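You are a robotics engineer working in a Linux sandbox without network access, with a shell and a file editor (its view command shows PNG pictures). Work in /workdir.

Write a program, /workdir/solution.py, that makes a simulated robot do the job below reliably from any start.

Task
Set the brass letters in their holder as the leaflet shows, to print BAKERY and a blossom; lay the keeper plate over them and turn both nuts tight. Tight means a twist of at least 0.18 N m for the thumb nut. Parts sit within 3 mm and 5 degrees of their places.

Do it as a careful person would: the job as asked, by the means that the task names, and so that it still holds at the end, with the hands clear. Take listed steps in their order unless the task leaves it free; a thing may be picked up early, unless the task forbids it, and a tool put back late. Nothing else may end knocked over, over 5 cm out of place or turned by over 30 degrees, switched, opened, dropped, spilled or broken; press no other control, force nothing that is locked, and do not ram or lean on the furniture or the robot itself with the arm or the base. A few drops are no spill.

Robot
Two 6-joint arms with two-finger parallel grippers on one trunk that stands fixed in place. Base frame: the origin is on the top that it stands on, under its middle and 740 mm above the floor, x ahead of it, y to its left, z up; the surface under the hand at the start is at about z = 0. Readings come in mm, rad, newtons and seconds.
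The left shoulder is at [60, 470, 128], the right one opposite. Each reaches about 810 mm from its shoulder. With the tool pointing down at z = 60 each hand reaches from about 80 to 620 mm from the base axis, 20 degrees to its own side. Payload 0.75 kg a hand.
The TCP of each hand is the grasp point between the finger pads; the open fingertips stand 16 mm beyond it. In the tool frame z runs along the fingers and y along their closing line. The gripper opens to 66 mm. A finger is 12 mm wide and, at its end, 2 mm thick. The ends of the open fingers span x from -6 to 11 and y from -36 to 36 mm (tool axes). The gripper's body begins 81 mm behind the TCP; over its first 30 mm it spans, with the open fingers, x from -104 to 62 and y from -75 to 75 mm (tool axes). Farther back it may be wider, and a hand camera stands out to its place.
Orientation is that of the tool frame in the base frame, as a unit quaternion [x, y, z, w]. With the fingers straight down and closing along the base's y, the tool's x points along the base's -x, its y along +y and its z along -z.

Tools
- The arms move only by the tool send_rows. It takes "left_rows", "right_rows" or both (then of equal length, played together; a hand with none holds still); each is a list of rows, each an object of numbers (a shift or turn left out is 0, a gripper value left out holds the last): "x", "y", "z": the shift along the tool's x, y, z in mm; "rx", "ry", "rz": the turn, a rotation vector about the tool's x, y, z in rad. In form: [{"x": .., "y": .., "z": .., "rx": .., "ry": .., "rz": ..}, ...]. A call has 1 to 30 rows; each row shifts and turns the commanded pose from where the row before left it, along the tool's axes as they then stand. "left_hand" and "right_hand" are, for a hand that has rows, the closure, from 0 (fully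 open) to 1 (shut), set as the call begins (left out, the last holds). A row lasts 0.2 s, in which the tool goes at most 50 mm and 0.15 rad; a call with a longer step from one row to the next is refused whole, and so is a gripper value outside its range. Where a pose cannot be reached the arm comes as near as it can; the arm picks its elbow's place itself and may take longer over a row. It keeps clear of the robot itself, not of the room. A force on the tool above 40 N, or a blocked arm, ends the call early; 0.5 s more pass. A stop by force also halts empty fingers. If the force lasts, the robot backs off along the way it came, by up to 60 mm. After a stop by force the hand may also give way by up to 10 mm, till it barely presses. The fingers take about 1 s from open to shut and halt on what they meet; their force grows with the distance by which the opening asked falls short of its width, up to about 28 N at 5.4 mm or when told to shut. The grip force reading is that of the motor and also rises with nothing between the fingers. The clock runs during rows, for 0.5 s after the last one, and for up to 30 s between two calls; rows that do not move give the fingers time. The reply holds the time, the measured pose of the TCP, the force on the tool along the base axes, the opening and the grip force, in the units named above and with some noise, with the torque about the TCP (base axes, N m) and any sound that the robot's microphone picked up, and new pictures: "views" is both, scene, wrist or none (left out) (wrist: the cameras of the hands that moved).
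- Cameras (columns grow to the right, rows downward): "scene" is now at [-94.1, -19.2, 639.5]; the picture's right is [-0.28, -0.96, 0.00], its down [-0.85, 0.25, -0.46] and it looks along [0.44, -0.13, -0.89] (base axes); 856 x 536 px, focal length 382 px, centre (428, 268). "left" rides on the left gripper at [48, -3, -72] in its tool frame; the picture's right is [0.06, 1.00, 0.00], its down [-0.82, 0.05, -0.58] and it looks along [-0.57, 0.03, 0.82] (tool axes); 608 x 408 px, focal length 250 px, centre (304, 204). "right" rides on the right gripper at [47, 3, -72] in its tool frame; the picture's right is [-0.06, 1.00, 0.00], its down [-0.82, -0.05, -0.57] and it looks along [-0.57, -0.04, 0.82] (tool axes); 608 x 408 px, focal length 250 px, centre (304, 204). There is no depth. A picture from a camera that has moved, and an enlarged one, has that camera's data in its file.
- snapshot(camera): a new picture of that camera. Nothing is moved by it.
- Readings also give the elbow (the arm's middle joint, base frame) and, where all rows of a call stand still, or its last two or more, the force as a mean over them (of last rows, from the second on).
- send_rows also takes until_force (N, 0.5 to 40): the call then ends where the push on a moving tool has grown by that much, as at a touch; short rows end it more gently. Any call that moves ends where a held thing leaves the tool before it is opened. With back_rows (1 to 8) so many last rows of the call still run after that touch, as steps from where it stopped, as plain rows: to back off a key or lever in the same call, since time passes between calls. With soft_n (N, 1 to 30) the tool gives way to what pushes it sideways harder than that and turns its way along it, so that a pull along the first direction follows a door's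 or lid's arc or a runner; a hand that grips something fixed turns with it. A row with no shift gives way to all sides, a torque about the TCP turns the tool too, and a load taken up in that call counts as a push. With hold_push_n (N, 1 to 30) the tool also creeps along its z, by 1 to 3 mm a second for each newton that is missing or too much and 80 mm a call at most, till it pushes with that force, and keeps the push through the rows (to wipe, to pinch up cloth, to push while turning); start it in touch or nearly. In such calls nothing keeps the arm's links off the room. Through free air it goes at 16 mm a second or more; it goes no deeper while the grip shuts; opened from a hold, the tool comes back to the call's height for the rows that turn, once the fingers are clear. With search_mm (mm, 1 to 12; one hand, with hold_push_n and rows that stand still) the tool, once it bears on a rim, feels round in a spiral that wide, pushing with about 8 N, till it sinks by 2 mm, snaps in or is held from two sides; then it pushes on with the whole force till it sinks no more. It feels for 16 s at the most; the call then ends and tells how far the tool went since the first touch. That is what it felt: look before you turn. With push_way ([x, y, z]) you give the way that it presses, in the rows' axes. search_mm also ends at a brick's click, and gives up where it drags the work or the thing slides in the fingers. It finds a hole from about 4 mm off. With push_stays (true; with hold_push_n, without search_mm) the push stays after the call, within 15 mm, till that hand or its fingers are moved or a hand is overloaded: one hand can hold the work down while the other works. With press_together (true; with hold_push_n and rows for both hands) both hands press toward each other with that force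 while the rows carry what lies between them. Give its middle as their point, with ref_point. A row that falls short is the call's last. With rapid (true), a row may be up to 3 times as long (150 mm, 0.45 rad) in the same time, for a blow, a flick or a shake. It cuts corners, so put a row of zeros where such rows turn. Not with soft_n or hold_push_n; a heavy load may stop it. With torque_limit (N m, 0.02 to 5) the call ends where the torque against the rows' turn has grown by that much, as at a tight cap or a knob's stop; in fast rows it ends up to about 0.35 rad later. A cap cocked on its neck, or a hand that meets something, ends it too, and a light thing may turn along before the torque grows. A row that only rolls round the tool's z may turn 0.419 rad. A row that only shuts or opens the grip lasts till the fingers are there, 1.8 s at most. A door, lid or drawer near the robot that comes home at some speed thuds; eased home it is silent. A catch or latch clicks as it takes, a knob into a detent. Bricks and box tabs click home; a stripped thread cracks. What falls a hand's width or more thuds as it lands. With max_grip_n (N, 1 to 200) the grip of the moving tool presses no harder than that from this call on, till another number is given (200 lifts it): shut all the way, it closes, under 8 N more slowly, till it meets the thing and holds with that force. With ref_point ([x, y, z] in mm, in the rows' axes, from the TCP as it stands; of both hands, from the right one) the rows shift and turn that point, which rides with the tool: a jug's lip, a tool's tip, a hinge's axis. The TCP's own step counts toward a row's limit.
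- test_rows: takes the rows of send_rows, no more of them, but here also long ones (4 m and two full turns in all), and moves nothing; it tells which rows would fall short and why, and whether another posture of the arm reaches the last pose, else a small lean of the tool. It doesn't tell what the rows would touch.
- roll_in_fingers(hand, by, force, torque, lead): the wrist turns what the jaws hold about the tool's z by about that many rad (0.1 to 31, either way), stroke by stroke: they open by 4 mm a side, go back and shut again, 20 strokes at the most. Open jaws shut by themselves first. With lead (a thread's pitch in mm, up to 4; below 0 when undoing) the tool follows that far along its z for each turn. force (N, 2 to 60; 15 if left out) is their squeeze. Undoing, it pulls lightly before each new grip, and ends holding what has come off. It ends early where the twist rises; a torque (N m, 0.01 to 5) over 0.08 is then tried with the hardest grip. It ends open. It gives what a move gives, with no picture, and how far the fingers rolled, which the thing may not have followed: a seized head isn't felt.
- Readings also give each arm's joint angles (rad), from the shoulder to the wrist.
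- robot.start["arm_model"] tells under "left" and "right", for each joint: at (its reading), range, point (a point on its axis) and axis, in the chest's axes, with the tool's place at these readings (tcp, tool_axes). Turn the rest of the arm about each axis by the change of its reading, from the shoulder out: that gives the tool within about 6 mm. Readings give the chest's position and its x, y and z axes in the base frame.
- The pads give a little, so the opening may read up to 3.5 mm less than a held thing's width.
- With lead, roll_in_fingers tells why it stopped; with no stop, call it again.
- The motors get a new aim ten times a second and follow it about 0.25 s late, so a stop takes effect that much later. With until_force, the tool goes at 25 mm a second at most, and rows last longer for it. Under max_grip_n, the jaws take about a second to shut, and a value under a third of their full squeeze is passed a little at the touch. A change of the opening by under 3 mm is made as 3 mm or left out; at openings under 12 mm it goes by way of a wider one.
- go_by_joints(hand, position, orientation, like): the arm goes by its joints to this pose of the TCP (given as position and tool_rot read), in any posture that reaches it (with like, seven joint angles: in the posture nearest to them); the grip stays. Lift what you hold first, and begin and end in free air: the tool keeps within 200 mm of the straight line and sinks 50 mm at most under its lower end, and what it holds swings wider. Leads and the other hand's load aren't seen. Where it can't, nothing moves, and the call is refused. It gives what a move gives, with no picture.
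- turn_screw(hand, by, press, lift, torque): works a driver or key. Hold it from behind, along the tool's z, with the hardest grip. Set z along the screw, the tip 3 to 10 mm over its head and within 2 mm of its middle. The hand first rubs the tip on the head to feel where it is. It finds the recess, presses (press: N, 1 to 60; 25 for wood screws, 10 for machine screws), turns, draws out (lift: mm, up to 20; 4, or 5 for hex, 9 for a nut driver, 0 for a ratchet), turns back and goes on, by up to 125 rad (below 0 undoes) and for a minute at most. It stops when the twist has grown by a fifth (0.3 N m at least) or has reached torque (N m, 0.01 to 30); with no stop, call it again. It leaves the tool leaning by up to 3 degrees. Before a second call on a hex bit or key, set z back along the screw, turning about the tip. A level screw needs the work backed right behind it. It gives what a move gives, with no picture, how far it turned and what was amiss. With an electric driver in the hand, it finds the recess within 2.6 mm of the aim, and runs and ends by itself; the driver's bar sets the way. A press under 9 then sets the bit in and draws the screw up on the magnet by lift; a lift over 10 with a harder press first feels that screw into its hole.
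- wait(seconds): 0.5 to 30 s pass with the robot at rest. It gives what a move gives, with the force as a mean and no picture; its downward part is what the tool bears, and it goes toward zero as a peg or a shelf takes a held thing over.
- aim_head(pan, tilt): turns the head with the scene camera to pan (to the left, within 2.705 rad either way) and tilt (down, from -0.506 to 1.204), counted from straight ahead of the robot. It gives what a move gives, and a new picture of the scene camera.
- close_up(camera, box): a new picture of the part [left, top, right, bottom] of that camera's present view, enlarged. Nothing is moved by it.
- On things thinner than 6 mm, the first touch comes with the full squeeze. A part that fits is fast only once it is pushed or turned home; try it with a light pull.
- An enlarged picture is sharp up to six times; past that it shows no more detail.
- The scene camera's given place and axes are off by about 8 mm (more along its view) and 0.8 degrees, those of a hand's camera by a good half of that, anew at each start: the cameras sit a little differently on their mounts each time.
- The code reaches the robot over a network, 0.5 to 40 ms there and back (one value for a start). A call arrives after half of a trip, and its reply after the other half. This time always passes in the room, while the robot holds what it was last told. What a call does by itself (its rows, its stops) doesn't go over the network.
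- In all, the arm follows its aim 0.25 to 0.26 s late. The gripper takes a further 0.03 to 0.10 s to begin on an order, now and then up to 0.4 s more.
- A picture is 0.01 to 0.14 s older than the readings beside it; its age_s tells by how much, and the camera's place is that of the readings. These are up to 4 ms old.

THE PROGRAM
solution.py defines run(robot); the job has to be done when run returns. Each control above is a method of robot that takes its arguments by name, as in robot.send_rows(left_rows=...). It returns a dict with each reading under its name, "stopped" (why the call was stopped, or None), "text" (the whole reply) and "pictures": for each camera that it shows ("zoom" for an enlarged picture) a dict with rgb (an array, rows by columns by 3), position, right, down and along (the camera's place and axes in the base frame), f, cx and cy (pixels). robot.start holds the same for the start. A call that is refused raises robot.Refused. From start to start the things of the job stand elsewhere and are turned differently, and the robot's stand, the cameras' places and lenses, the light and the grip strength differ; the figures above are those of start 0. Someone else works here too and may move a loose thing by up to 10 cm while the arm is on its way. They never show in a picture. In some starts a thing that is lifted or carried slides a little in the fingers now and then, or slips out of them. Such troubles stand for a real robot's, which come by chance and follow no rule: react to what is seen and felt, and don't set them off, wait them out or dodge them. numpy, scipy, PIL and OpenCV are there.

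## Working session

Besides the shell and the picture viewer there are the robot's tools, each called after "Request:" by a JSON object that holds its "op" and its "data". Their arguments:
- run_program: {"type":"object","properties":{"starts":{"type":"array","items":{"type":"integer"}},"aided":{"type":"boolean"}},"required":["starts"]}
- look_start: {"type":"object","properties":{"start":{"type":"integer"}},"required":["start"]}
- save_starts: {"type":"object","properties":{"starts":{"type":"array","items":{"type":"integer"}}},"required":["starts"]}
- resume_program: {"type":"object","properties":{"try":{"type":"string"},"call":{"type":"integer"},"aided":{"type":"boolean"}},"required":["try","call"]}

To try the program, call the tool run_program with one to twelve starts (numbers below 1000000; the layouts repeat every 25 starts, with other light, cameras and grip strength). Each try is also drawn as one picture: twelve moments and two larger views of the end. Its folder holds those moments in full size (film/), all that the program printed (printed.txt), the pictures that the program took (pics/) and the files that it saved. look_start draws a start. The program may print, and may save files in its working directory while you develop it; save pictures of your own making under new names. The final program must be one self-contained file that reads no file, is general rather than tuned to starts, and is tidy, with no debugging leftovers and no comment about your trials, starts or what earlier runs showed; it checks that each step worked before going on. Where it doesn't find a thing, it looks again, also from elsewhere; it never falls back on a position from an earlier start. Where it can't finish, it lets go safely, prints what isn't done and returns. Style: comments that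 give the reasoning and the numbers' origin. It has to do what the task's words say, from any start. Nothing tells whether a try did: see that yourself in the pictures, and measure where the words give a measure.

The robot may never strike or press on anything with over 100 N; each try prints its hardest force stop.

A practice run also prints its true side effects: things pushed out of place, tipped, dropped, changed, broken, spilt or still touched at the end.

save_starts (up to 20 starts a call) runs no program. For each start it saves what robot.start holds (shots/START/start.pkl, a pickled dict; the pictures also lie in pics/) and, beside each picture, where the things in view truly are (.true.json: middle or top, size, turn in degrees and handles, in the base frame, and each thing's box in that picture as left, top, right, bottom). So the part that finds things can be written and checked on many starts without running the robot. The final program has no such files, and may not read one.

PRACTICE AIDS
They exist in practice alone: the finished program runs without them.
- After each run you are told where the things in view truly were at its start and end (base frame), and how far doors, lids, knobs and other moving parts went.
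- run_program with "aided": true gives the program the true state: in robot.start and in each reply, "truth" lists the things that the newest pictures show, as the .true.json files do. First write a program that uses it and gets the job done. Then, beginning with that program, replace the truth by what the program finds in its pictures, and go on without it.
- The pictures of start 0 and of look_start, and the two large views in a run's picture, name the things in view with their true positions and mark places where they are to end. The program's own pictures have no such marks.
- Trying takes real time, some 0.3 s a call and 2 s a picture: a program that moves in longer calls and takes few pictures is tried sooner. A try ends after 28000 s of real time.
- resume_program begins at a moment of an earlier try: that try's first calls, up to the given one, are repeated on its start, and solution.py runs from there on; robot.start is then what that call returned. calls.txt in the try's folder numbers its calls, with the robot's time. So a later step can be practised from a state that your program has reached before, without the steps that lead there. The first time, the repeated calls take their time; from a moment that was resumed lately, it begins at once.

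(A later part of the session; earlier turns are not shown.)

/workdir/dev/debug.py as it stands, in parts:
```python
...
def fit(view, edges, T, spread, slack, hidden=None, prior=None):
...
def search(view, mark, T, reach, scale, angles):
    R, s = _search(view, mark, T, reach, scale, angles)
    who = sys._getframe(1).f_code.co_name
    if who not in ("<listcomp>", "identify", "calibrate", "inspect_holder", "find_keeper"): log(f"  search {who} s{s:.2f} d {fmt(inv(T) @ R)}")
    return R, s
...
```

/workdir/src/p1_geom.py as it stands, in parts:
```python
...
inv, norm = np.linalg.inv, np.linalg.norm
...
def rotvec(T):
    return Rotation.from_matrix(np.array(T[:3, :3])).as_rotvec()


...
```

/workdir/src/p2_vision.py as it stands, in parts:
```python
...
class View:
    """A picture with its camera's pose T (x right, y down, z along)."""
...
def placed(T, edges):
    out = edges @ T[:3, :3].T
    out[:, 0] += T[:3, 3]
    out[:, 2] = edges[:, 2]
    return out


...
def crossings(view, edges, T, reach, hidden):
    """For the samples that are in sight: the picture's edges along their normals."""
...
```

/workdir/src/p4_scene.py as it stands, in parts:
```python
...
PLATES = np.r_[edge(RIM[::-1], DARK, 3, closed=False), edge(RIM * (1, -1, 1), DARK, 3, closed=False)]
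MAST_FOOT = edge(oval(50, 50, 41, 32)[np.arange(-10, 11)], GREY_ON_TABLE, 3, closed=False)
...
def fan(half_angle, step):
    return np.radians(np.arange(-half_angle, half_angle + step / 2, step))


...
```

```bash
cd /workdir && cat src/p6_job.py; cat dev/debug.py; cat build.sh
```

```text
# ---------------------------------------------------------------------------
# The job
# ---------------------------------------------------------------------------

SPARE = 7.0                             # gap at each finger as it comes down or lets go
TILTED = [8, 8, 8, 0.05, 0.05, 0.05]    # spread of a fit in a hand's picture
HEAD_POSES = [(-0.05, 1.2), (0.6, 1.2), (-0.7, 1.2), (0.0, 0.9)]  # the first shows the whole table
TIGHT = 0.18                            # N m, as the task asks
PITCH = 1.0                             # of the M6 thread


def grasp(part, quarter=0, lean=0.0):
    """The tool's pose in a part's axes, turned by quarters and leaning about the closing line."""
    # Fingertips: on a block 3 mm over its foot, so that they clear the holder; on the keeper
    # just below its underside; on a nut clear of the keeper. The pads' middle is at tool x = 4, but
    # a nut has to lie near the axis that the wrist rolls about.
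    height, middle = (-2.0, 4.3) if part is KEEPER else (3.5, 1.5) if part.round else (FOOT_TOP + 3.3, 4.3)
    height += 4 * abs(np.sin(lean))
    return shift(z=height) @ turn(z=quarter * np.pi / 2) @ turn(y=lean) @ DOWN @ shift(-middle, 0, -TIP)


def span(part, hold):
    """The part's width between the fingers."""
    return 2 * (part.grip[1] if abs(hold[1, 1]) > 0.7 else part.grip[0])


def room_for(arm, T, opening, boxes):
    """The room (mm) that arm and hand have to spare at the tool pose T; below 0 there is none."""
    reach = min(leeway(arm.side, T), leeway(arm.side, raised(T, CRUISE - T[2, 3])))
    if reach < 0:
        return reach - 100
    tips = [f[:4] + (f[4:8] - f[:4]) * s for f in fingers(opening) for s in (0, 0.3, 0.6, 1)]
    return min(reach, room(carry(T, np.concatenate([GRIPPER, *tips])), boxes))


def room_to_take(arm, part, T, hold, boxes):
    return room_for(arm, T @ hold, span(part, hold) + 2 * SPARE, boxes)


class Job:
    def __init__(self, robot):
        self.link = Link(robot)
        self.left, self.right = Arm(self.link, "left"), Arm(self.link, "right")
        self.scene = Scene(self.link)
        self.tight = set()

    # ----- getting about

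    def travel(self, arm, goal):
        leaflet = shift(400) @ ACROSS if self.scene.leaflet is None else self.scene.leaflet
        arm.move(arm.route(goal, leaflet))
        arm.leads = []

    def park(self, arm):
        """Out to the side, where the hand hides nothing from the head camera."""
        goal = shift(270, SHOULDERS[arm.side][1], 220) @ turn(z=np.pi) @ DOWN
        if apart(arm.tool, goal) > 20:
            self.travel(arm, goal)

    # ----- taking and putting down

    def sight(self, arm, part, T, first):
        """The part's pose near T, as the hand's camera sees it."""
        view = arm.look(carry(T, (0, 0, part.top)), 1.0 if part is KEEPER else 2.5)
        if first:
            T = search(view, part.mark, T, 18, 1.5, [0] if part.round else fan(9, 1.5))[0]
        T, quality = fit(view, part.edges, T, part.spread, 1.5, arm.hidden(view))
        if quality < 0.5 or tilt(T) > 0.15:
            raise Trouble(f"the {part.name} is not where it was")
        return arm.level(T)

    def reach(self, arm, part, T, hold):
        """Bring the open fingers down beside the part; returns its pose as the hand sees it."""
        above = part.top + 5 - carry(hold, (0, 0, TIP))[2]
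        self.travel(arm, raised(T @ hold, above + 25))
        arm.set_opening(span(part, hold) + 2 * SPARE)
        arm.settle(raised(T @ hold, above + 20))
        surveyed, T = T, self.sight(arm, part, T, True)
        arm.error = (T - surveyed)[:3, 3]
        # Two pictures have to agree, or someone is just moving it.
        for _ in range(6):
            arm.settle(raised(T @ hold, above))
            before, T = T, self.sight(arm, part, T, False)
            if apart(before, T) < 2.5 and apart(arm.tool, T @ hold) < 1.5:
                break
        else:
            raise Trouble(f"the hand doesn't come to rest over the {part.name}")
        arm.move([T @ hold], 8)
        if arm.tool[2, 3] > (T @ hold)[2, 3] + 3:
            raise Trouble(f"the fingers didn't get down beside the {part.name}")
        return T

    def pick(self, arm, part, T, hold):
        T, width = self.reach(arm, part, T, hold), span(part, hold)
        arm.set_opening(0)
        # The pads give, so the opening reads up to 3.5 mm less than the width.
        if not width - 4.5 < arm.opening < width + 2:
            raise Trouble(f"the fingers missed the {part.name}")
        arm.load, arm.grip = part, inv(arm.tool) @ T
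        arm.grip[1, 3] = 0
        arm.move([raised(arm.tool, 55)], 15)
        self.check_grip(arm)

    def check_grip(self, arm, view=None, down=False):
        """Measure anew how the load sits in the fingers: it may have slid."""
        part = arm.load
        if arm.opening < 2 * min(part.grip) - 6:
            arm.load = None
            raise Trouble(f"the {part.name} slipped out of the fingers")
        if part is KEEPER:
            view = arm.look(carry(arm.tool, (-40, 0, TIP)), 2.0)  # only its far end tells its place lengthwise
        view = view or arm.look(carry(arm.tool, (4, 0, 10)), 2.5)
        # Of a block in the holder only the top shows, and it can only have been pushed up.
        edges, spread = (part.mark, [0.05, 0.3, 4, 1e-4, 1e-4, 0.01]) if down else (part.edges, part.spread)
        before, hidden = arm.held, arm.hidden(view, False)
        T, quality = fit(view, edges, before, spread, 1.5, hidden)
        if quality < 0.6 and not down:
            slid = [before @ shift(x, 0, z) @ turn(y=a) for x in (-4, 0, 4) for z in (0, -4) for a in fan(8, 8)]
            T, quality = max((fit(view, edges, guess, spread, 1.5, hidden) for guess in slid), key=lambda f: f[1])
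        if quality < 0.45:
            raise Trouble(f"the {part.name} sits badly in the fingers")
        arm.grip = inv(arm.tool) @ T

    def let_go(self, arm):
        arm.set_opening(arm.opening + 2 * SPARE)
        arm.load = None
        arm.move([raised(arm.tool, 45)], 15)

    def put_down(self, arm, T):
        goal = shift(*arm.error) @ T @ inv(arm.grip)
        self.travel(arm, raised(goal, 40))
        arm.settle(raised(goal, 14))
        # The table's height is known only to some millimetres: go down till the hand stays behind.
        for depth in range(-8, 15, 3):
            arm.move([raised(goal, -depth)], 8)
            if arm.tool[2, 3] > goal[2, 3] - depth + 3:
                break
        self.let_go(arm)

    def free_spot(self, arm, part, hold, boxes):
        """A clear place where this hand can put the part and the right hand can take it well."""
        def spare(S):
            mine = room_to_take(arm, part, S, hold, boxes)
            return mine if mine < 0 else min(mine, room_to_take(self.right, part, S, grasp(part), boxes))

        spots = [shift(x, y) for x in range(60, 380, 15) for y in range(-375, 120, 15)]
        spots = [S @ turn(z=k * np.pi / 2) for S in spots for k in range(-1, 3)
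                 if leeway(arm.side, S @ turn(z=np.pi) @ hold) > -60 and room(carry(S, oval(20, 20, 5)), boxes) > 3]
        best = max(spots, key=lambda S: min(spare(S), 25) - apart(S, shift(200, -100)) / 100, default=None)
        return best if best is not None and spare(best) > 2 else None

    def fetch(self, thing):
        """Get the thing into the right hand; False if it first had to be put within its reach."""
        part, boxes = thing.part, self.scene.obstacles(thing)
        self.scene.loose.remove(thing)
        poses = [thing.T @ turn(z=a) for a in fan(165, 30)] if part.round else [thing.T]
        T = max(poses, key=lambda T: min(room_to_take(self.right, part, T, grasp(part), boxes), 10)
                - abs(wrap(heading(T) + np.pi / 2)))
        if room_to_take(self.right, part, T, grasp(part), boxes) > 0:
            self.pick(self.right, part, T, grasp(part))
            return True
        ways = [(arm, T, grasp(part, quarter, lean), lean) for arm in (self.right, self.left) for T in poses
                for quarter in range(1 if part.round else 4) for lean in (0, 0.25, -0.25, 0.5, -0.5)]
        ways.sort(key=lambda way: 12 * abs(way[3]) - min(room_to_take(way[0], part, *way[1:3], boxes), 6))
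        for arm, T, hold, _ in ways[:6]:
            spot = self.free_spot(arm, part, hold, boxes)
            if spot is not None:
                self.pick(arm, part, T, hold)
                self.put_down(arm, spot)
                return False
        raise Trouble(f"no hand can get at the {part.name}")

    # ----- blocks and keeper

    def sight_holder(self, arm, view, holder, first):
        """The holder's pose from its own edges and the glyphs that are set."""
        seated, hidden = self.scene.seated, arm.hidden(view)
        glyphs = [placed(T, part.mark) for part, T in seated]
        if first and seated:
            holder = search(view, np.concatenate(glyphs), holder, 18, 1.5, fan(6, 1))[0]
        elif first:
            holder = search(view, HOLDER.mark[HOLDER.mark[:, 0, 0] > 40], holder, 18, 0.8, fan(6, 1))[0]
            holder = fit(view, HOLDER.mark, holder, TILTED, 2.5, hidden)[0]
        edges = placed(self.scene.cover, KEEPER.edges) if self.scene.covered else HOLDER.edges
        edges = edges[view.shows(carry(holder, edges[:, 0]))]
        behind = view.cover([carry(holder @ T, solid) for part, T in seated for solid in part.solids])
        edges = edges[behind[tuple(view.project(carry(holder, edges[:, 0]))[:, ::-1].astype(int).T)] == 0]
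        # The arm's tilt error hardly changes over a short way, and one picture tells it only to a degree.
        spread, slack = (TILTED, 2) if first else ([3, 3, 3, 0.003, 0.003, 0.02], 1.2)
        holder, quality = fit(view, np.concatenate([edges, *glyphs]), holder, spread, slack, hidden)
        if quality < 0.4:
            raise Trouble("the hand's camera doesn't make out the holder")
        return arm.level(holder)

    def observe(self, arm, holder, first=False, down=False):
        """Load and holder from one picture, so that the arm's errors drop out."""
        view = arm.look(carry(arm.tool, (14, 0, 20)), 1.0 if first else 2.0)
        self.check_grip(arm, None if first else view, down)
        return self.sight_holder(arm, view, holder, first)

    def approach(self, arm, place):
        """Carry the load to this place in the holder's axes; returns the holder as the hand sees it."""
        goal = self.scene.holder @ place @ inv(arm.grip)
        self.travel(arm, raised(goal, 10))
        arm.settle(goal)
        return self.observe(arm, self.scene.holder, True)

    def align(self, arm, holder, place, tolerance):
        """Correct until all corners of the load are within the tolerance (along, across) of this place."""
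        corners = arm.load.body
        for _ in range(8):
            arm.settle(holder @ place @ inv(arm.grip))
            holder = self.observe(arm, holder)
            if (np.abs(carry(inv(holder @ place) @ arm.held, corners) - corners)[:, :2] < tolerance).all():
                break
        return holder

    def set_block(self, thing):
        if not self.fetch(thing):
            return
        arm, place = self.right, slot(self.scene.seated, thing.part)

        def tool_at(x, z):
            return holder @ place @ shift(x, 0, z) @ inv(arm.grip)

        # An empty holder is known by its end, which shows only from further along.
        holder = self.approach(arm, place @ shift(0 if self.scene.seated else 40, 0, RELIEF + 14))
        for _ in range(4):
            # The whole row has 1.5 mm of play. So each block comes down beside its neighbour and
            # closes up as it sinks; the last has to lean on it before it meets the rim.
            holder = self.align(arm, holder, place @ shift(-2.5, 0, RELIEF + 4), (1.5, 0.8))
            gap = 0 if thing.part is LINE[-1] else 1
            arm.move([tool_at(-2.5, RELIEF - 3), tool_at(-gap, DEPTH + 1), tool_at(1, 0), tool_at(1, -2)], 4)
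            holder = self.observe(arm, holder, down=True)
            if (inv(holder @ place) @ arm.held)[2, 3] < DEPTH / 2.5:
                return self.let_go(arm)
            # Up and away from the neighbour, so as not to drag it along.
            arm.move([tool_at(-5, 6), tool_at(-5, RELIEF + 14)], 10)
        raise Trouble(f"the {thing.part.name} doesn't go home")

    def sink_keeper(self, arm, holder, goal):
        """Lower the keeper over the blocks; True if both its ends got past their faces."""
        def ends():
            return carry(inv(self.observe(arm, holder)) @ arm.held, [(WINDOW[0], 0, 0), (-WINDOW[0], 0, 0)])[:, 2]

        # In short stages: pressed onto the blocks with 10 N it would twist out of the fingers.
        for z in (10, 7, 4):
            arm.move([raised(goal, z)], 4)
            if arm.tool[2, 3] > goal[2, 3] + z + 2.5:
                break
        right, left = ends()
        if abs(right - left) > 4:
            # One end hangs on its block. The other is on its stud, which limits a push lengthwise.
            push = shift(*holder[:3, 0] * 12 * np.sign(right - left))
            arm.move([raised(goal, 4), push @ raised(goal, 4), raised(goal, 4)], 4)
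            right, left = ends()
        return max(right, left) < FACE - DEPTH - 3.5

    def lay_keeper(self):
        if self.scene.keeper is None:
            raise Trouble("the keeper is not in sight")
        arm = self.right
        self.pick(arm, KEEPER, self.scene.keeper, grasp(KEEPER))
        # Its window clears the row by 1.2 mm at the sides and 1.7 mm at the ends: aim at the row itself.
        (first, A), (last, B) = self.scene.seated[0], self.scene.seated[-1]
        slope, y = np.polyfit(*np.array([T[:2, 3] for _, T in self.scene.seated]).T, 1)
        place = shift((A[0, 3] + first.half[0] + B[0, 3] - last.half[0]) / 2, y) @ turn(z=slope)
        place = place @ turn(z=-0.007)  # the wrist's roll creeps on by so much while the hand sinks
        holder = self.approach(arm, raised(place, RELIEF - DEPTH + 13))
        for _ in range(6):
            holder = self.align(arm, holder, raised(place, RELIEF - DEPTH + 3), (0.9, 1.0))
            goal = holder @ place @ inv(arm.grip)
            if self.sink_keeper(arm, holder, goal):
                arm.move([raised(goal, 2)], 4)
                return self.let_go(arm)
            arm.move([raised(goal, RELIEF + 10)], 10)
        raise Trouble("the keeper doesn't go home")

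    # ----- the nuts

    def sweep(self, arm, x):
        """The headings, first and last, between which the hand can turn a nut on this stud."""
        stud = shift(*carry(self.scene.holder, (x, 0, THICK)))
        outward = np.arctan2(*(stud[:2, 3] - SHOULDERS[arm.side][:2])[::-1])
        tall = [box for box in self.scene.obstacles() if box[1][2] > 50]
        runs = itertools.groupby(outward - np.arange(0.4, 5.9, 0.1),
                                 lambda a: room_for(arm, stud @ turn(z=a) @ grasp(NUT), OPEN, tall) > 0)
        headings = max((list(run) for free, run in runs if free), key=len)
        return headings[0], headings[-1]

    def start_nut(self, thing, x):
        """Set a nut on its stud and give it a first turn, so that it stays there."""
        if not self.fetch(thing):
            return
        arm, holder = self.right, self.scene.holder
        first, last = self.sweep(arm, x)
        facing = np.clip(-np.pi / 2, last + 1.5, first)

        def tool_at(z, back=0):
            return shift(*carry(holder, (x, 0, STUD_TOP + z))) @ turn(z=facing) @ shift(-back) @ inv(arm.grip)

        # First from where the glyphs show; then from beside the stud, which the nut would hide.
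        holder = self.approach(arm, inv(holder) @ tool_at(18, 17 if x > 0 else -40) @ arm.grip)
        arm.settle(tool_at(10, 17))
        holder = self.observe(arm, holder)
        view = arm.look(carry(holder, (x, 0, STUD_TOP)), 4)
        T, score = search(view, STUD_TIP, holder @ shift(x), 3.5, 5, [0])
        if score > 0.5:
            holder = fit(view, STUD_TIP, T, LEVEL, 0.3)[0] @ shift(-x)
        for _ in range(8):
            arm.settle(tool_at(5))
            if apart(arm.tool, tool_at(0)) < 0.7:
                break
        arm.move([tool_at(-4)], 3)
        arm.roll(facing - last, 0.3)
        self.let_go(arm)

    def twist(self, arm):
        """Turn the nut on in small steps; returns the highest torque that it took."""
        # The reading holds the wrist's friction, so first take that with open fingers.
        arm.roll(0.1)
        idle, best = arm.torque(), 0.0
        arm.set_opening(0)
        for _ in range(12):
            arm.roll(0.015)
            best = max(best, arm.torque() - idle)
            if best > 1.6 * TIGHT:
                break
        return best

    def tighten(self, x):
        arm, hold = self.right, grasp(SET_NUT)
        first, last = self.sweep(arm, x)
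        T = self.reach(arm, SET_NUT, shift(*self.scene.nuts[x][:3, 3]) @ turn(z=first), hold)
        start, seated = arm.wrist, False
        for _ in range(int(10 * 2 * np.pi / (first - last)) + 3):  # 8 mm of thread, and some to spare
            if seated and self.twist(arm) > 1.25 * TIGHT:
                self.tight.add(x)
                return self.let_go(arm)
            arm.set_opening(0)
            if not 2 * NUT_RADIUS - 4 < arm.opening < 2 * NUT_RADIUS + 3:
                raise Trouble("the fingers missed the nut")
            seated = arm.roll(first - last - (arm.wrist - start), TIGHT)
            sunk = PITCH * (arm.wrist - start) / (2 * np.pi)
            arm.set_opening(2 * NUT_RADIUS + 2 * SPARE)
            arm.roll(start - arm.wrist)
            arm.command([raised(arm.aim, -sunk)], 5)
            # Fingertips that sank onto the keeper would rub there and feign a tight nut.
            T = self.sight(arm, SET_NUT, raised(T, -sunk), False)
            if apart(arm.tool, T @ hold) > 2.5 or abs((arm.tool - T @ hold)[2, 3]) > 1.5:
                arm.move([raised(arm.tool, 30)], 15)
                T = self.reach(arm, SET_NUT, T, hold)
        raise Trouble("the nut doesn't get tight")

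    # ----- the whole

    def undone(self):
        scene = self.scene
        steps = [f"set the {part.name}" for part in LINE[len(scene.seated):]]
        steps += [] if scene.covered else ["lay the keeper on"]
        for x, side in ((STUD, "right"), (-STUD, "left")):
            steps += [] if x in self.tight and x in scene.nuts else [f"tighten the {side} nut"]
        return steps

    def find(self, part):
        found = [thing for thing in self.scene.loose if thing.part is part]
        if not found:
            raise Trouble(f"the {part.name} is not in sight")
        return min(found, key=lambda thing: thing.T[1, 3])

    def step(self):
        """Do the first thing that the survey shows to be undone."""
        scene = self.scene
        self.tight &= set(scene.nuts)
        x = -STUD if STUD in self.tight else STUD
        if len(scene.seated) < len(LINE):
            self.set_block(self.find(LINE[len(scene.seated)]))
        elif not scene.covered:
            self.lay_keeper()
        elif x in scene.nuts:
            self.tighten(x)
        else:
            self.start_nut(self.find(NUT), x)

    def withdraw(self, arm):
        """Put down what the hand still holds, and park it."""
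        if arm.load is not None and arm.opening > 10:
            arm.move([raised(arm.tool, 35)], 15)
            spot = self.scene.rest if arm.load is KEEPER else self.free_spot(
                arm, arm.load, inv(arm.grip), self.scene.obstacles())
            self.put_down(arm, spot)
        elif arm.tool[2, 3] < CRUISE:
            self.let_go(arm)
        arm.load = None
        self.park(arm)

    def run(self):
        for arm in (self.left, self.right):
            self.park(arm)
            arm.calibrate()
        rounds = collections.Counter()  # by the number of steps that are left
        while max(rounds.values(), default=0) < 8:
            try:
                for arm in (self.left, self.right):
                    self.withdraw(arm)
                self.scene.survey(*HEAD_POSES[0])
                if not self.undone():
                    return print("Done.")
                self.step()
            except (Trouble, self.link.robot.Refused) as trouble:
                print(f"Trying again: {trouble}.")
            rounds[len(self.undone())] += 1
        for arm in (self.left, self.right):
            with contextlib.suppress(Trouble, self.link.robot.Refused):
                self.withdraw(arm)
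        print("Not done: " + ", ".join(self.undone()))


def run(robot):
    Job(robot).run()


# ===== dev-only instrumentation =====
import sys, time, traceback, pickle
np.set_printoptions(precision=1, suppress=True, linewidth=220)
_LOG = open("log.txt", "w"); _J = {}; _RAW = True; _N = [0, 0]
def log(*a):
    j = _J.get("j"); print(f"[{_N[1]} t{j.link.readings['t']:.0f}]" if j else "", *a, file=_LOG); _LOG.flush()
def fmt(T): return f"{T[:3,3]} r{np.degrees(rotvec(T))}"
def ypr(T): return f"{T[:3,3]} h{np.degrees(heading(T)):.1f} tilt{np.degrees(np.cross(UP,T[:3,2]))[:2]}"
_fit = fit
def fit(view, edges, T, spread, slack, hidden=None, prior=None):
    R, q = _fit(view, edges, T, spread, slack, hidden, prior)
    who = sys._getframe(1).f_code.co_name
    if who not in ("<genexpr>", "calibrate", "identify", "inspect_holder", "find_keeper"):
        _N[0] += 1
        k = 2; im = cv2.resize(view.rgb[..., ::-1], None, fx=k, fy=k, interpolation=cv2.INTER_CUBIC)
        c = crossings(view, edges, R, 2, hidden)
        if c is not None:
            for (u, v), ok in zip(c[1], (c[4] * (np.abs(c[3]) < 1.3)).max(1) > 0.25):
                cv2.circle(im, (int((u + .5) * k), int((v + .5) * k)), 1, (255, 0, 0) if ok else (0, 0, 255), -1)
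        cv2.putText(im, f"{_N[0]} {who} q{q:.2f}", (5, 25), 0, 0.9, (255, 255, 255), 2)
        cv2.imwrite(f"f{_N[0]:03d}.jpg", im, [1, 80])
        pickle.dump((dict(rgb=cv2.imencode(".png", view.rgb)[1], position=view.T[:3, 3], right=view.T[:3, 0], down=view.T[:3, 1], along=view.T[:3, 2], f=view.f, cx=view.centre[0] + .5, cy=view.centre[1] + .5), edges.astype(np.float32), T, spread, slack, None if hidden is None else cv2.imencode(".png", hidden)[1], who), open(f"f{_N[0]:03d}.pkl", "wb")) if _RAW else None
        log(f"  fit{_N[0]} {who} q{q:.2f} d {fmt(inv(T) @ R)}")
    return R, q
_search = search
def search(view, mark, T, reach, scale, angles):
    R, s = _search(view, mark, T, reach, scale, angles)
    who = sys._getframe(1).f_code.co_name
    if who not in ("<listcomp>", "identify", "calibrate", "inspect_holder", "find_keeper"): log(f"  search {who} s{s:.2f} d {fmt(inv(T) @ R)}")
    return R, s
def _wrap(cls, name, after=None, before=None):
    f = getattr(cls, name)
    def g(self, *a, **k):
        if before: before(self, *a, **k)
        r = f(self, *a, **k)
        if after: after(self, r, *a, **k)
        return r
    setattr(cls, name, g)
def _count(s, r, name, **k):
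    _N[1] += 1
    if name not in ("close_up", "aim_head", "send_rows", "snapshot", "wait") or r.get("stopped") or "sound" in r["text"] or "heard" in r["text"] or "short" in r["text"] or k.keys() & {"search_mm", "hold_push_n"}:
        log("  reply", name, {a: b for a, b in k.items() if "rows" not in a}, "|", " ".join(l for l in r["text"].split("\n") if not l.startswith(("left_", "right_", "chest", "head", "t:")))[:500])
_wrap(Link, "call", _count)
def _F(s): return np.array(s.link.readings[s.side + "_ft_force"])
_wrap(Arm, "settle", lambda s, r, T: log(f" settle {s.side} {T[:3,3]} err {(s.tool-T)[:3,3]} r{np.degrees(rotvec(s.tool@inv(T)))} lead {s.lead[:3]} F{_F(s)}"))
_wrap(Arm, "move", lambda s, r, p, *a: log(f" move {s.side} {p[-1][:3,3]} err {(s.tool-p[-1])[:3,3]} r{np.degrees(rotvec(s.tool@inv(p[-1])))} F{_F(s)}"))
_wrap(Arm, "set_opening", lambda s, r, w: log(f" opening {w:.1f} -> {s.opening}"))
_wrap(Arm, "calibrate", lambda s, r: log(f"calibrate {s.side} q{r} {s.mount[:3,3]}"))
_wrap(Arm, "level", lambda s, r, T: log(f"  level {ypr(r)} bias {np.degrees(rotvec(s.bias))}" + (f" load {fmt(inv(r)@s.tool@s.grip)}" if s.load else "")))
_wrap(Job, "check_grip", lambda s, r, arm, *a, **k: log(f"  grip {fmt(DOWN@arm.grip)} w{arm.opening}"))
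_wrap(Job, "pick", before=lambda s, arm, part, T, hold: log(f"PICK {arm.side} {part.name} {ypr(T)} hold {fmt(hold@DOWN)}"))
_wrap(Job, "put_down", before=lambda s, arm, T, *a: log(f"PUT {arm.side} {ypr(T)}"))
_wrap(Job, "twist", lambda s, r, arm: log(f"NUT twist {r:.2f}"))
_wrap(Arm, "torque", lambda s, r: log(f"  torque {r:.2f} q7 {s.wrist}"))
_wrap(Arm, "roll", lambda s, r, a, t=None: log(f"  roll {a:.2f} {r} {s.tool[:3,3]} M{np.array(s.link.readings[s.side+'_torque'])*100}") if abs(a) > 0.2 else None)
_wrap(Job, "observe", lambda s, r, arm, h, first=False, down=False: log(f"DOWN {(inv(r)@arm.tool@arm.grip)[:3,3] - slot(s.scene.seated, arm.load)[:3,3]}") if down and arm.load is not KEEPER and (inv(r)@arm.tool@arm.grip)[2,3] < 2 else log(f"DOWN {np.r_[(inv(r)@arm.tool@arm.grip)[:3,3], np.degrees(rotvec(inv(r)@arm.tool@arm.grip))]}") if arm.load is KEEPER and (inv(r)@arm.tool@arm.grip)[2,3] < 15.5 else None)

def _sv(s, r, *a):
    log(f"SURVEY holder {ypr(s.holder)} keeper {None if s.keeper is None else ypr(s.keeper)} cov {s.covered} nuts {[(inv(s.holder)@T)[:3,3] for T in s.nuts.values()]} leaflet {ypr(s.leaflet)}")
    log("   seated", " ".join(f"{p.name[:2]}:{T[0,3]-slot(s.seated[:i],p)[0,3]:.2f},{T[1,3]:.1f},{np.degrees(heading(T)):.1f}" for i, (p, T) in enumerate(s.seated)))
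    log("   loose", " ".join(f"{t.part.name[:3] if t.part else '?'}:{t.T[0,3]:.0f},{t.T[1,3]:.0f},{np.degrees(heading(t.T)):.0f}" for t in s.loose))
_wrap(Scene, "survey", _sv)
_tinit = Trouble.__init__
def _ti(s, *a): log("TROUBLE", *a); _tinit(s, *a)
Trouble.__init__ = _ti
def run(robot):
    j = _J["j"] = Job(robot); t0 = time.process_time()
    try: j.run()
    except SystemExit: pass
    except Exception: traceback.print_exc(file=sys.stdout); traceback.print_exc(file=_LOG)
    log("END cpu", time.process_time() - t0)
#!/bin/bash
# ./build.sh [dev]
cd /workdir
python3 - "$@" <<'PY'
import glob,sys
parts=[open(f).read().strip('\n') for f in sorted(glob.glob('src/p*.py'))]
s=parts[0]+'\n\n'+'\n\n\n'.join(parts[1:])+'\n'
for a in sys.argv[1:]: s+=open('dev/debug.py' if a=='dev' else a).read()
open('solution.py','w').write(s)
compile(s,'solution.py','exec'); print(len(s.split('\n')),'lines')
PY
```

```bash
cd /workdir && ls runs/ | tail -20; ls runs/022_start2 runs/022_start2/pics | head -30; cat dev/geo14.py | head -30; cat dev/kfit.py | head -40; cat ov.py; cat brief.py
```

```text
010_start4
011_start0
012_start0
013_start0
014_start0
015_start0
016_start0
017_start0
017_start15
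017_start4
018_start0
019_start0
020_start0
021_start0
022_start12
022_start15
022_start2
022_start3
022_start5
022_start7
runs/022_start2:
calls.txt
film
film.png
log.txt
pics
printed.txt
solution.py

runs/022_start2/pics:
000_left.json
000_left.png
000_right.json
000_right.png
000_scene.json
000_scene.png
001_left.json
001_left.png
002_right.json
002_right.png
006_zoom.json
006_zoom.png
010_zoom.json
010_zoom.png
011_scene.json
011_scene.png
012_scene.json
012_scene.png
013_scene.json
013_scene.png
import json,glob
from PIL import Image
exec(open('solution.py').read())
np.set_printoptions(precision=2, suppress=True, linewidth=220)
def pic(f):
    p=json.load(open(f+'.json')); p['rgb']=np.array(Image.open(f+'.png').convert('RGB')); return p
ims=[]
for d in ('017_start0','017_start4','017_start15'):
    fs=sorted(f[:-4] for f in glob.glob(f'runs/{d}/pics/*.png'))
    i=[k for k,f in enumerate(fs) if f.endswith('scene')][1]
    V=View(pic(fs[i])); C=Scene.calibrate(V); V.T=V.T@C
    K=View(pic(fs[i+1]),V.T); H=View(pic(fs[i+2]),V.T)
    T=search(V,KEEPER.mark,shift(250,-60,14)@ACROSS,(330,220),0.4,fan(88,2))[0]
    T=search(K,KEEPER.mark,T,20,1.2,fan(3,.5))[0]; T=fit(K,KEEPER.edges,T,LEVEL,1)[0]
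    def sub(view,E,T,sel,axis):
        sp=[1e-3]*3+[1e-6]*3; sp[axis]=3
        X=E[sel(E[:,0],E[:,1])]; X=np.r_[X,X,X]
        R,q=fit(view,X,T,sp,0.8); return (inv(T)@R)[axis,3]
    E=KEEPER.edges
    for name,x0,x1,base in (('plate',117,118,PLATE[0]),('window',68,69,WINDOW[0]),('hole',95,110,STUD)):
        o=[sub(K,E,T,lambda p,w:(s*p[:,0]>x0)&(s*p[:,0]<x1)&((abs(w[:,1])>.9)|(name=='hole'))&(abs(p[:,1])<(8 if name=='hole' else 30)),0) for s in (1,-1)]
        print(d,name,round(base+(o[0]-o[1])/2,2),round((o[0]+o[1])/2,2),end=' | ')
    for name,y0,y1,base in (('pw',23.5,24.5,PLATE[1]),('ww',11.5,12,WINDOW[1])):
        o=[sub(K,E,T,lambda p,w:(s*p[:,1]>y0)&(s*p[:,1]<y1)&(abs(w[:,0])>.99),1) for s in (1,-1)]
        print(name,round(base+(o[0]-o[1])/2,2),round((o[0]+o[1])/2,2),end=' | ')
    print()
    G=search(V,HOLDER.mark,shift(250,-60,21)@ACROSS,(260,220),0.4,fan(88,2))[0]; G=fit(H,HOLDER.mark,G,LEVEL,3)[0]; G=fit(H,HOLDER.edges,G,LEVEL,.7)[0]
    for view,P in ((K,T@shift(z=5)),(H,G)):
        row=[]
        for s in (-1,1):
import sys,re,pickle
exec(open('solution.py').read())
np.set_printoptions(precision=1, suppress=True, linewidth=220)
def load(d,n):
    p,edges,T,spread,slack,hid,who=pickle.load(open(f'runs/{d}/f{n:03d}.pkl','rb'))
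    p['rgb']=cv2.imdecode(p['rgb'],1)
    return View(p),edges.astype(float),T,spread,slack,None if hid is None else cv2.imdecode(hid,0),who
def overlay(view,edges,R,hidden,k=2):
    im = cv2.resize(view.rgb[..., ::-1], None, fx=k, fy=k, interpolation=cv2.INTER_CUBIC)
    c = crossings(view, edges, R, 2, hidden)
    for (u, v), ok in zip(c[1], (c[4] * (np.abs(c[3]) < 1.3)).max(1) > 0.25):
        cv2.circle(im, (int((u + .5) * k), int((v + .5) * k)), 1, (255, 255, 0) if ok else (0, 0, 255), -1)
    return im
if __name__=='__main__':
    d='019_start0'
    for n in map(int,sys.argv[1:]):
        v,e,T,sp,sl,h,who=load(d,n); v2,e2,H,sp2,sl2,h2,_=load(d,n+1)
        H=fit(v2,e2,H,sp2,sl2,h2)[0]
        A,qa=fit(v,e,T,sp,sl,h)
        B,qb=fit(v,KEEPER.edges,A,sp,1.5,h); B,qb=fit(v,KEEPER.edges,B,sp,1.5,h)
        f=lambda X:np.r_[(inv(H)@X)[:3,3],np.degrees(rotvec(inv(H)@X))]
        print(n,who,f(A),round(qa,2),'new',f(B),round(qb,2))
    cv2.imwrite('pics/a.png',overlay(v,KEEPER.edges,B,h))
import sys,glob
from PIL import Image
d=sorted(glob.glob(f'runs/{sys.argv[1]}*'))[-1]
box=None
ns=sys.argv[2:]
crop=(0,0,1216,816)
if ',' in ns[0]: crop=tuple(map(int,ns[0].split(','))); ns=ns[1:]
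ims=[Image.open(f'{d}/f{int(n):03d}.jpg').crop(crop) for n in ns]
w,h=ims[0].size; cols=min(len(ims),max(2,1300//w)); rows=-(-len(ims)//cols); k=min(1,1400/(cols*w))
im=Image.new('RGB',(w*cols,h*rows))
for i,x in enumerate(ims): im.paste(x,((i%cols)*w,(i//cols)*h))
im.resize((int(im.width*k),int(im.height*k)),Image.LANCZOS).save('pics/a.png')
import sys,glob,re
for d in sorted(glob.glob(f'runs/{sys.argv[1]}*')):
    L=open(d+'/log.txt').read().split('\n'); out=[]; last=''; n=0; seated=''; qs=[]
    for l in L:
        m=re.match(r'\[(\d+) t(\d+)\] *(.*)',l)
        if not m:
            if l: out.append(l)
            continue
        c,t,x=m.groups()
        if x.startswith('PICK'): w=x.split(); out.append(f'|{c} {w[1][0].upper()}:{w[2][:3]}'); n=0
        elif x.startswith('settle'): n+=1
        elif x.startswith('PUT'): out.append('put')
        elif x.startswith('opening 0'): out.append(f's{n}'); n=0
        elif x.startswith('level') and 'load' in x: last=x.split('load')[1]
        elif x.startswith('DOWN'): out.append(f's{n}'+re.sub(r'\s+',' ',x[4:]).replace('[ ','[')); n=0
        elif x.startswith('TROUBLE') or x.startswith('reply') and '-r' in sys.argv: out.append(f'<<{c} {x[:150]}>>')
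        elif x.startswith('NUT'): out.append(x)
        elif x.startswith('seated'): seated=x
        elif x.startswith('END'): out.append(f'END t{t} c{c} {x[4:12]}')
    print(d[5:],' '.join(out)); 
    if '-s' in sys.argv: print('  ',seated)
```

View /workdir/runs/022_start2/pics/011_scene.png

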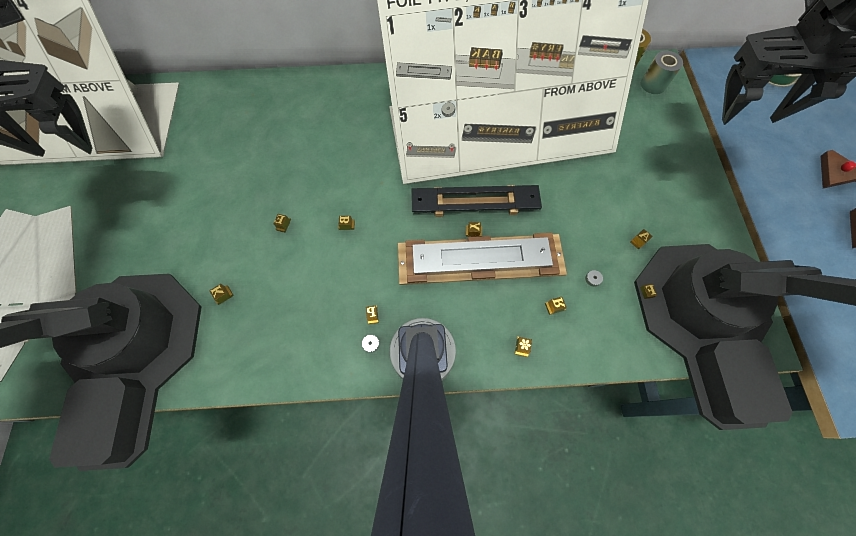

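```bash
cd /workdir && cat > dev/lib.py <<'E'
import json,glob,sys,re,pickle
from PIL import Image
exec(''.join(open(f).read()+'\n' for f in sorted(glob.glob('/workdir/src/p*.py'))))
np.set_printoptions(precision=2, suppress=True, linewidth=220)
def pic(f):
    p=json.load(open(f+'.json')); p['rgb']=np.array(Image.open(f+'.png').convert('RGB')); return p
def load(d,n):
    p,edges,T,spread,slack,hid,who=pickle.load(open(f'runs/{d}/f{n:03d}.pkl','rb'))
    p['rgb']=cv2.imdecode(p['rgb'],1)
    return View(p),edges.astype(float),T,spread,slack,None if hid is None else cv2.imdecode(hid,0),who
def overlay(view,edges,R,hidden=None,k=2):
    im = cv2.resize(view.rgb[..., ::-1], None, fx=k, fy=k, interpolation=cv2.INTER_CUBIC)
    c = crossings(view, edges, R, 2, hidden)
    for (u, v), ok in zip(c[1], (c[4] * (np.abs(c[3]) < 1.3)).max(1) > 0.25):
        cv2.circle(im, (int((u + .5) * k), int((v + .5) * k)), 1, (255, 255, 0) if ok else (0, 0, 255), -1)
    return im
def fmt(T): return f"{T[:3,3]} r{np.degrees(rotvec(T))}"
E
cat > dev/c1.py <<'E'
exec(open('dev/lib.py').read())
for d in sorted(glob.glob('runs/02[2]*'))+sorted(glob.glob('runs/017*')):
    f=sorted(glob.glob(d+'/pics/*scene.png'))[1][:-4]
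    view=View(pic(f))
    T,s = search(view, PLATES, np.eye(4), 35, 0.4, fan(3, 0.5))
    E=placed(inv(view.T), np.r_[PLATES, MAST_FOOT])
    R,q = fit(view, E, T @ view.T,[8, 8, 12, 0.015, 0.015, 0.015], 6, prior=view.T)
    print(d,round(s,2),fmt(T),round(q,2),fmt(inv(R)@view.T))
    if 'start2' in d: cv2.imwrite('pics/a.png',overlay(view,E,R))
E
python3 dev/c1.py
```

```text
runs/022_start12 0.52 [ 7.5 15.   0. ] r[ 0.  0. -1.] 0.98 [ 7.06 -5.82 -3.8 ] r[-0.1   0.24  0.39]
runs/022_start15 0.76 [-5. 15.  0.] r[0. 0. 1.] 1.0 [ 1.51 -0.68  7.95] r[0.28 1.   0.74]
runs/022_start2 0.64 [-20.    7.5   0. ] r[0.  0.  2.5] 0.49 [-0.9  -0.85 14.  ] r[1.32 1.29 1.97]
runs/022_start3 0.81 [0.  2.5 0. ] r[ 0.  0. -1.] 0.99 [-1.77  1.33  7.4 ] r[ 0.07 -0.14 -0.82]
runs/022_start5 0.62 [0. 5. 0.] r[ 0.  0. -1.] 1.0 [ 2.91 -1.31 -6.55] r[ 0.42 -0.4  -0.07]
runs/022_start7 0.59 [0.  2.5 0. ] r[0.  0.  0.5] 0.98 [ 7.35 -2.22 -6.4 ] r[ 0.27  0.06 -0.06]
runs/017_start0 0.81 [ -2.5 -15.    0. ] r[ 0.  0. -1.] 1.0 [-2.17  3.5  -2.98] r[ 0.47 -0.97 -0.61]
runs/017_start15 0.76 [-5. 15.  0.] r[0. 0. 1.] 1.0 [ 1.58 -0.72  7.97] r[0.27 1.   0.75]
runs/017_start4 0.92 [-7.5 -2.5  0. ] r[ 0.  0. -1.] 1.0 [-2.52 -0.67  5.65] r[ 0.58 -0.29 -1.17]
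```

View /workdir/pics/a.png

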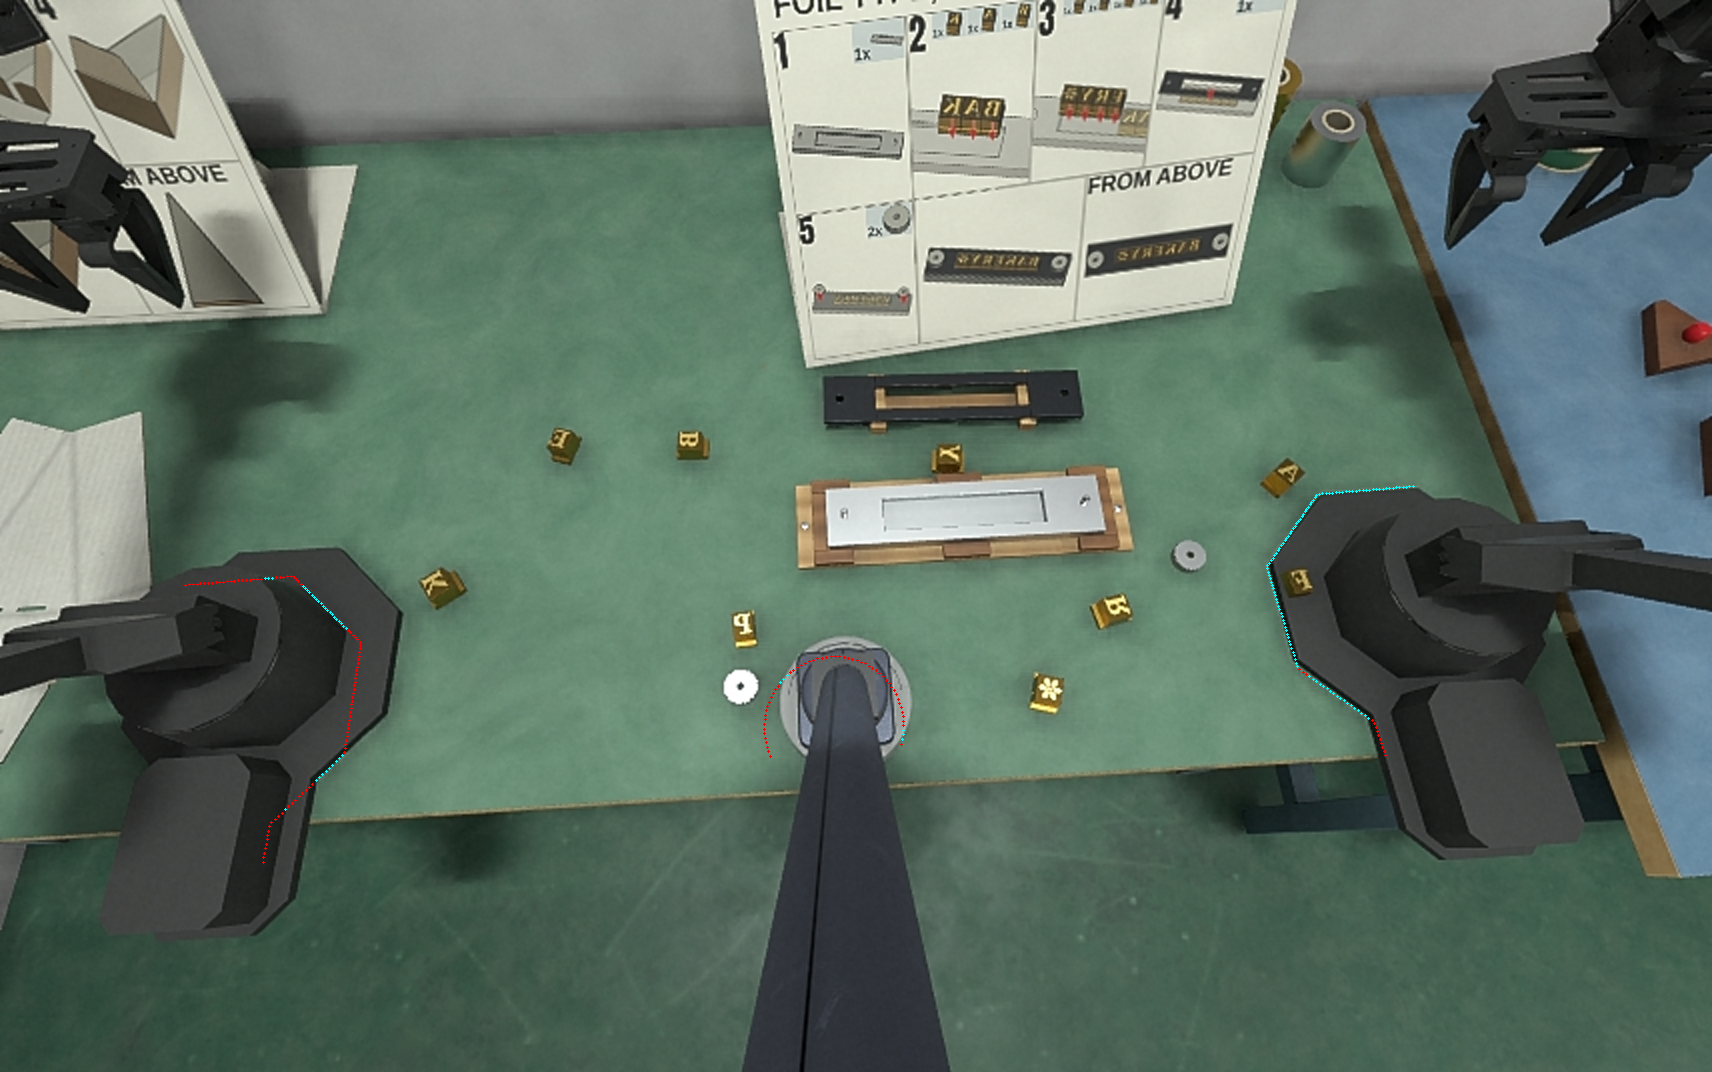

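```bash
cd /workdir && ls shots | head -50 | tr '\n' ' '; ls shots/2 shots/2/pics; python3 - <<'E'
import json,glob
for s in range(25):
    f=glob.glob(f'shots/{s}/pics/*scene.true.json')
    d=json.load(open(f[0]))
    if s==2: print(json.dumps(d)[:2500])
E
```

```text
0 1 10 11 12 13 14 15 16 17 18 19 2 20 21 22 23 24 25 26 27 28 29 3 30 31 32 33 34 35 36 37 38 39 4 5 6 7 8 9 shots/2:
pics
start.pkl

shots/2/pics:
000_left.json
000_left.png
000_left.true.json
000_right.json
000_right.png
000_right.true.json
000_scene.json
000_scene.png
000_scene.true.json
{"time_s": 0.0, "things": [{"name": "letter b block", "centre": [241.0, 126.0, 12.0], "size": [18.0, 28.0, 23.0], "yaw": -2.0, "tilt": 0, "foot_top_z": [0.0, 23.0], "box": [327, 219, 344, 234]}, {"name": "letter a block", "centre": [179.0, -396.0, 12.0], "size": [20.0, 28.0, 23.0], "yaw": -142.0, "tilt": 0, "foot_top_z": [0.0, 23.0], "box": [618, 220, 640, 240]}, {"name": "letter k block", "centre": [120.0, 334.0, 12.0], "size": [21.0, 28.0, 23.0], "yaw": 33.0, "tilt": 0, "foot_top_z": [0.0, 23.0], "box": [200, 294, 225, 315]}, {"name": "letter e block", "centre": [249.0, 241.0, 12.0], "size": [17.0, 28.0, 23.0], "yaw": -108.0, "tilt": 0, "foot_top_z": [0.0, 23.0], "box": [262, 221, 280, 239]}, {"name": "letter r block", "centre": [66.0, -225.0, 12.0], "size": [20.0, 28.0, 23.0], "yaw": 12.0, "tilt": 0, "foot_top_z": [0.0, 23.0], "box": [537, 291, 559, 309]}, {"name": "letter y block", "centre": [214.0, -103.0, 12.0], "size": [20.0, 28.0, 23.0], "yaw": 172.0, "tilt": 0, "foot_top_z": [0.0, 23.0], "box": [456, 220, 471, 235]}, {"name": "blossom block", "centre": [3.0, -160.0, 12.0], "size": [20.0, 28.0, 23.0], "yaw": -106.0, "tilt": 0, "foot_top_z": [0.0, 23.0], "box": [509, 333, 526, 352]}, {"name": "keeper plate", "centre":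 [274.0, -112.0, 17.0], "size": [235.0, 48.0, 5.0], "yaw": -92.0, "tilt": 0, "foot_top_z": [14.0, 19.0], "box": [399, 181, 530, 213]}, {"name": "thumb nut", "centre": [22.0, 83.0, 5.0], "size": [26.0, 26.0, 10.0], "yaw": -46.0, "tilt": 0, "foot_top_z": [0.0, 11.0], "box": [357, 338, 374, 356]}, {"name": "thumb nut", "centre": [112.0, -299.0, 5.0], "size": [26.0, 26.0, 10.0], "yaw": -143.0, "tilt": 0, "foot_top_z": [0.0, 11.0], "box": [576, 263, 593, 279]}, {"name": "leaflet", "centre": [441.0, -177.0, 133.0], "size": [420.0, 193.0, 265.0], "yaw": -83.0, "tilt": 0, "foot_top_z": [0.0, 265.0], "box": [356, 0, 617, 185]}, {"name": "keeper rest", "centre": [274.0, -112.0, 7.0], "size": [150.0, 56.0, 14.0], "yaw": -92.0, "tilt": 0, "foot_top_z": [0.0, 14.0], "box": [422, 182, 507, 217]}, {"name": "type holder", "centre": [160.0, -110.0, 20.0], "size": [235.0, 52.0, 28.0], "yaw": -90.0, "tilt": 0, "foot_top_z": [6.0, 34.0], "box": [403, 233, 543, 276]}, {"name": "letter p block", "centre": [70.0, 80.0, 12.0], "size": [17.0, 28.0, 23.0], "yaw": -86.0, "tilt": 0, "foot_top_z": [0.0, 23.0], "box": [359, 308, 372, 327]}, {"name": "letter f block", "centre": [80.0, -380.0, 12.0], "size": [16.0, 28.0, 23.0], "yaw": -85.0, "tilt": 0, "foot_top_z": [
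```

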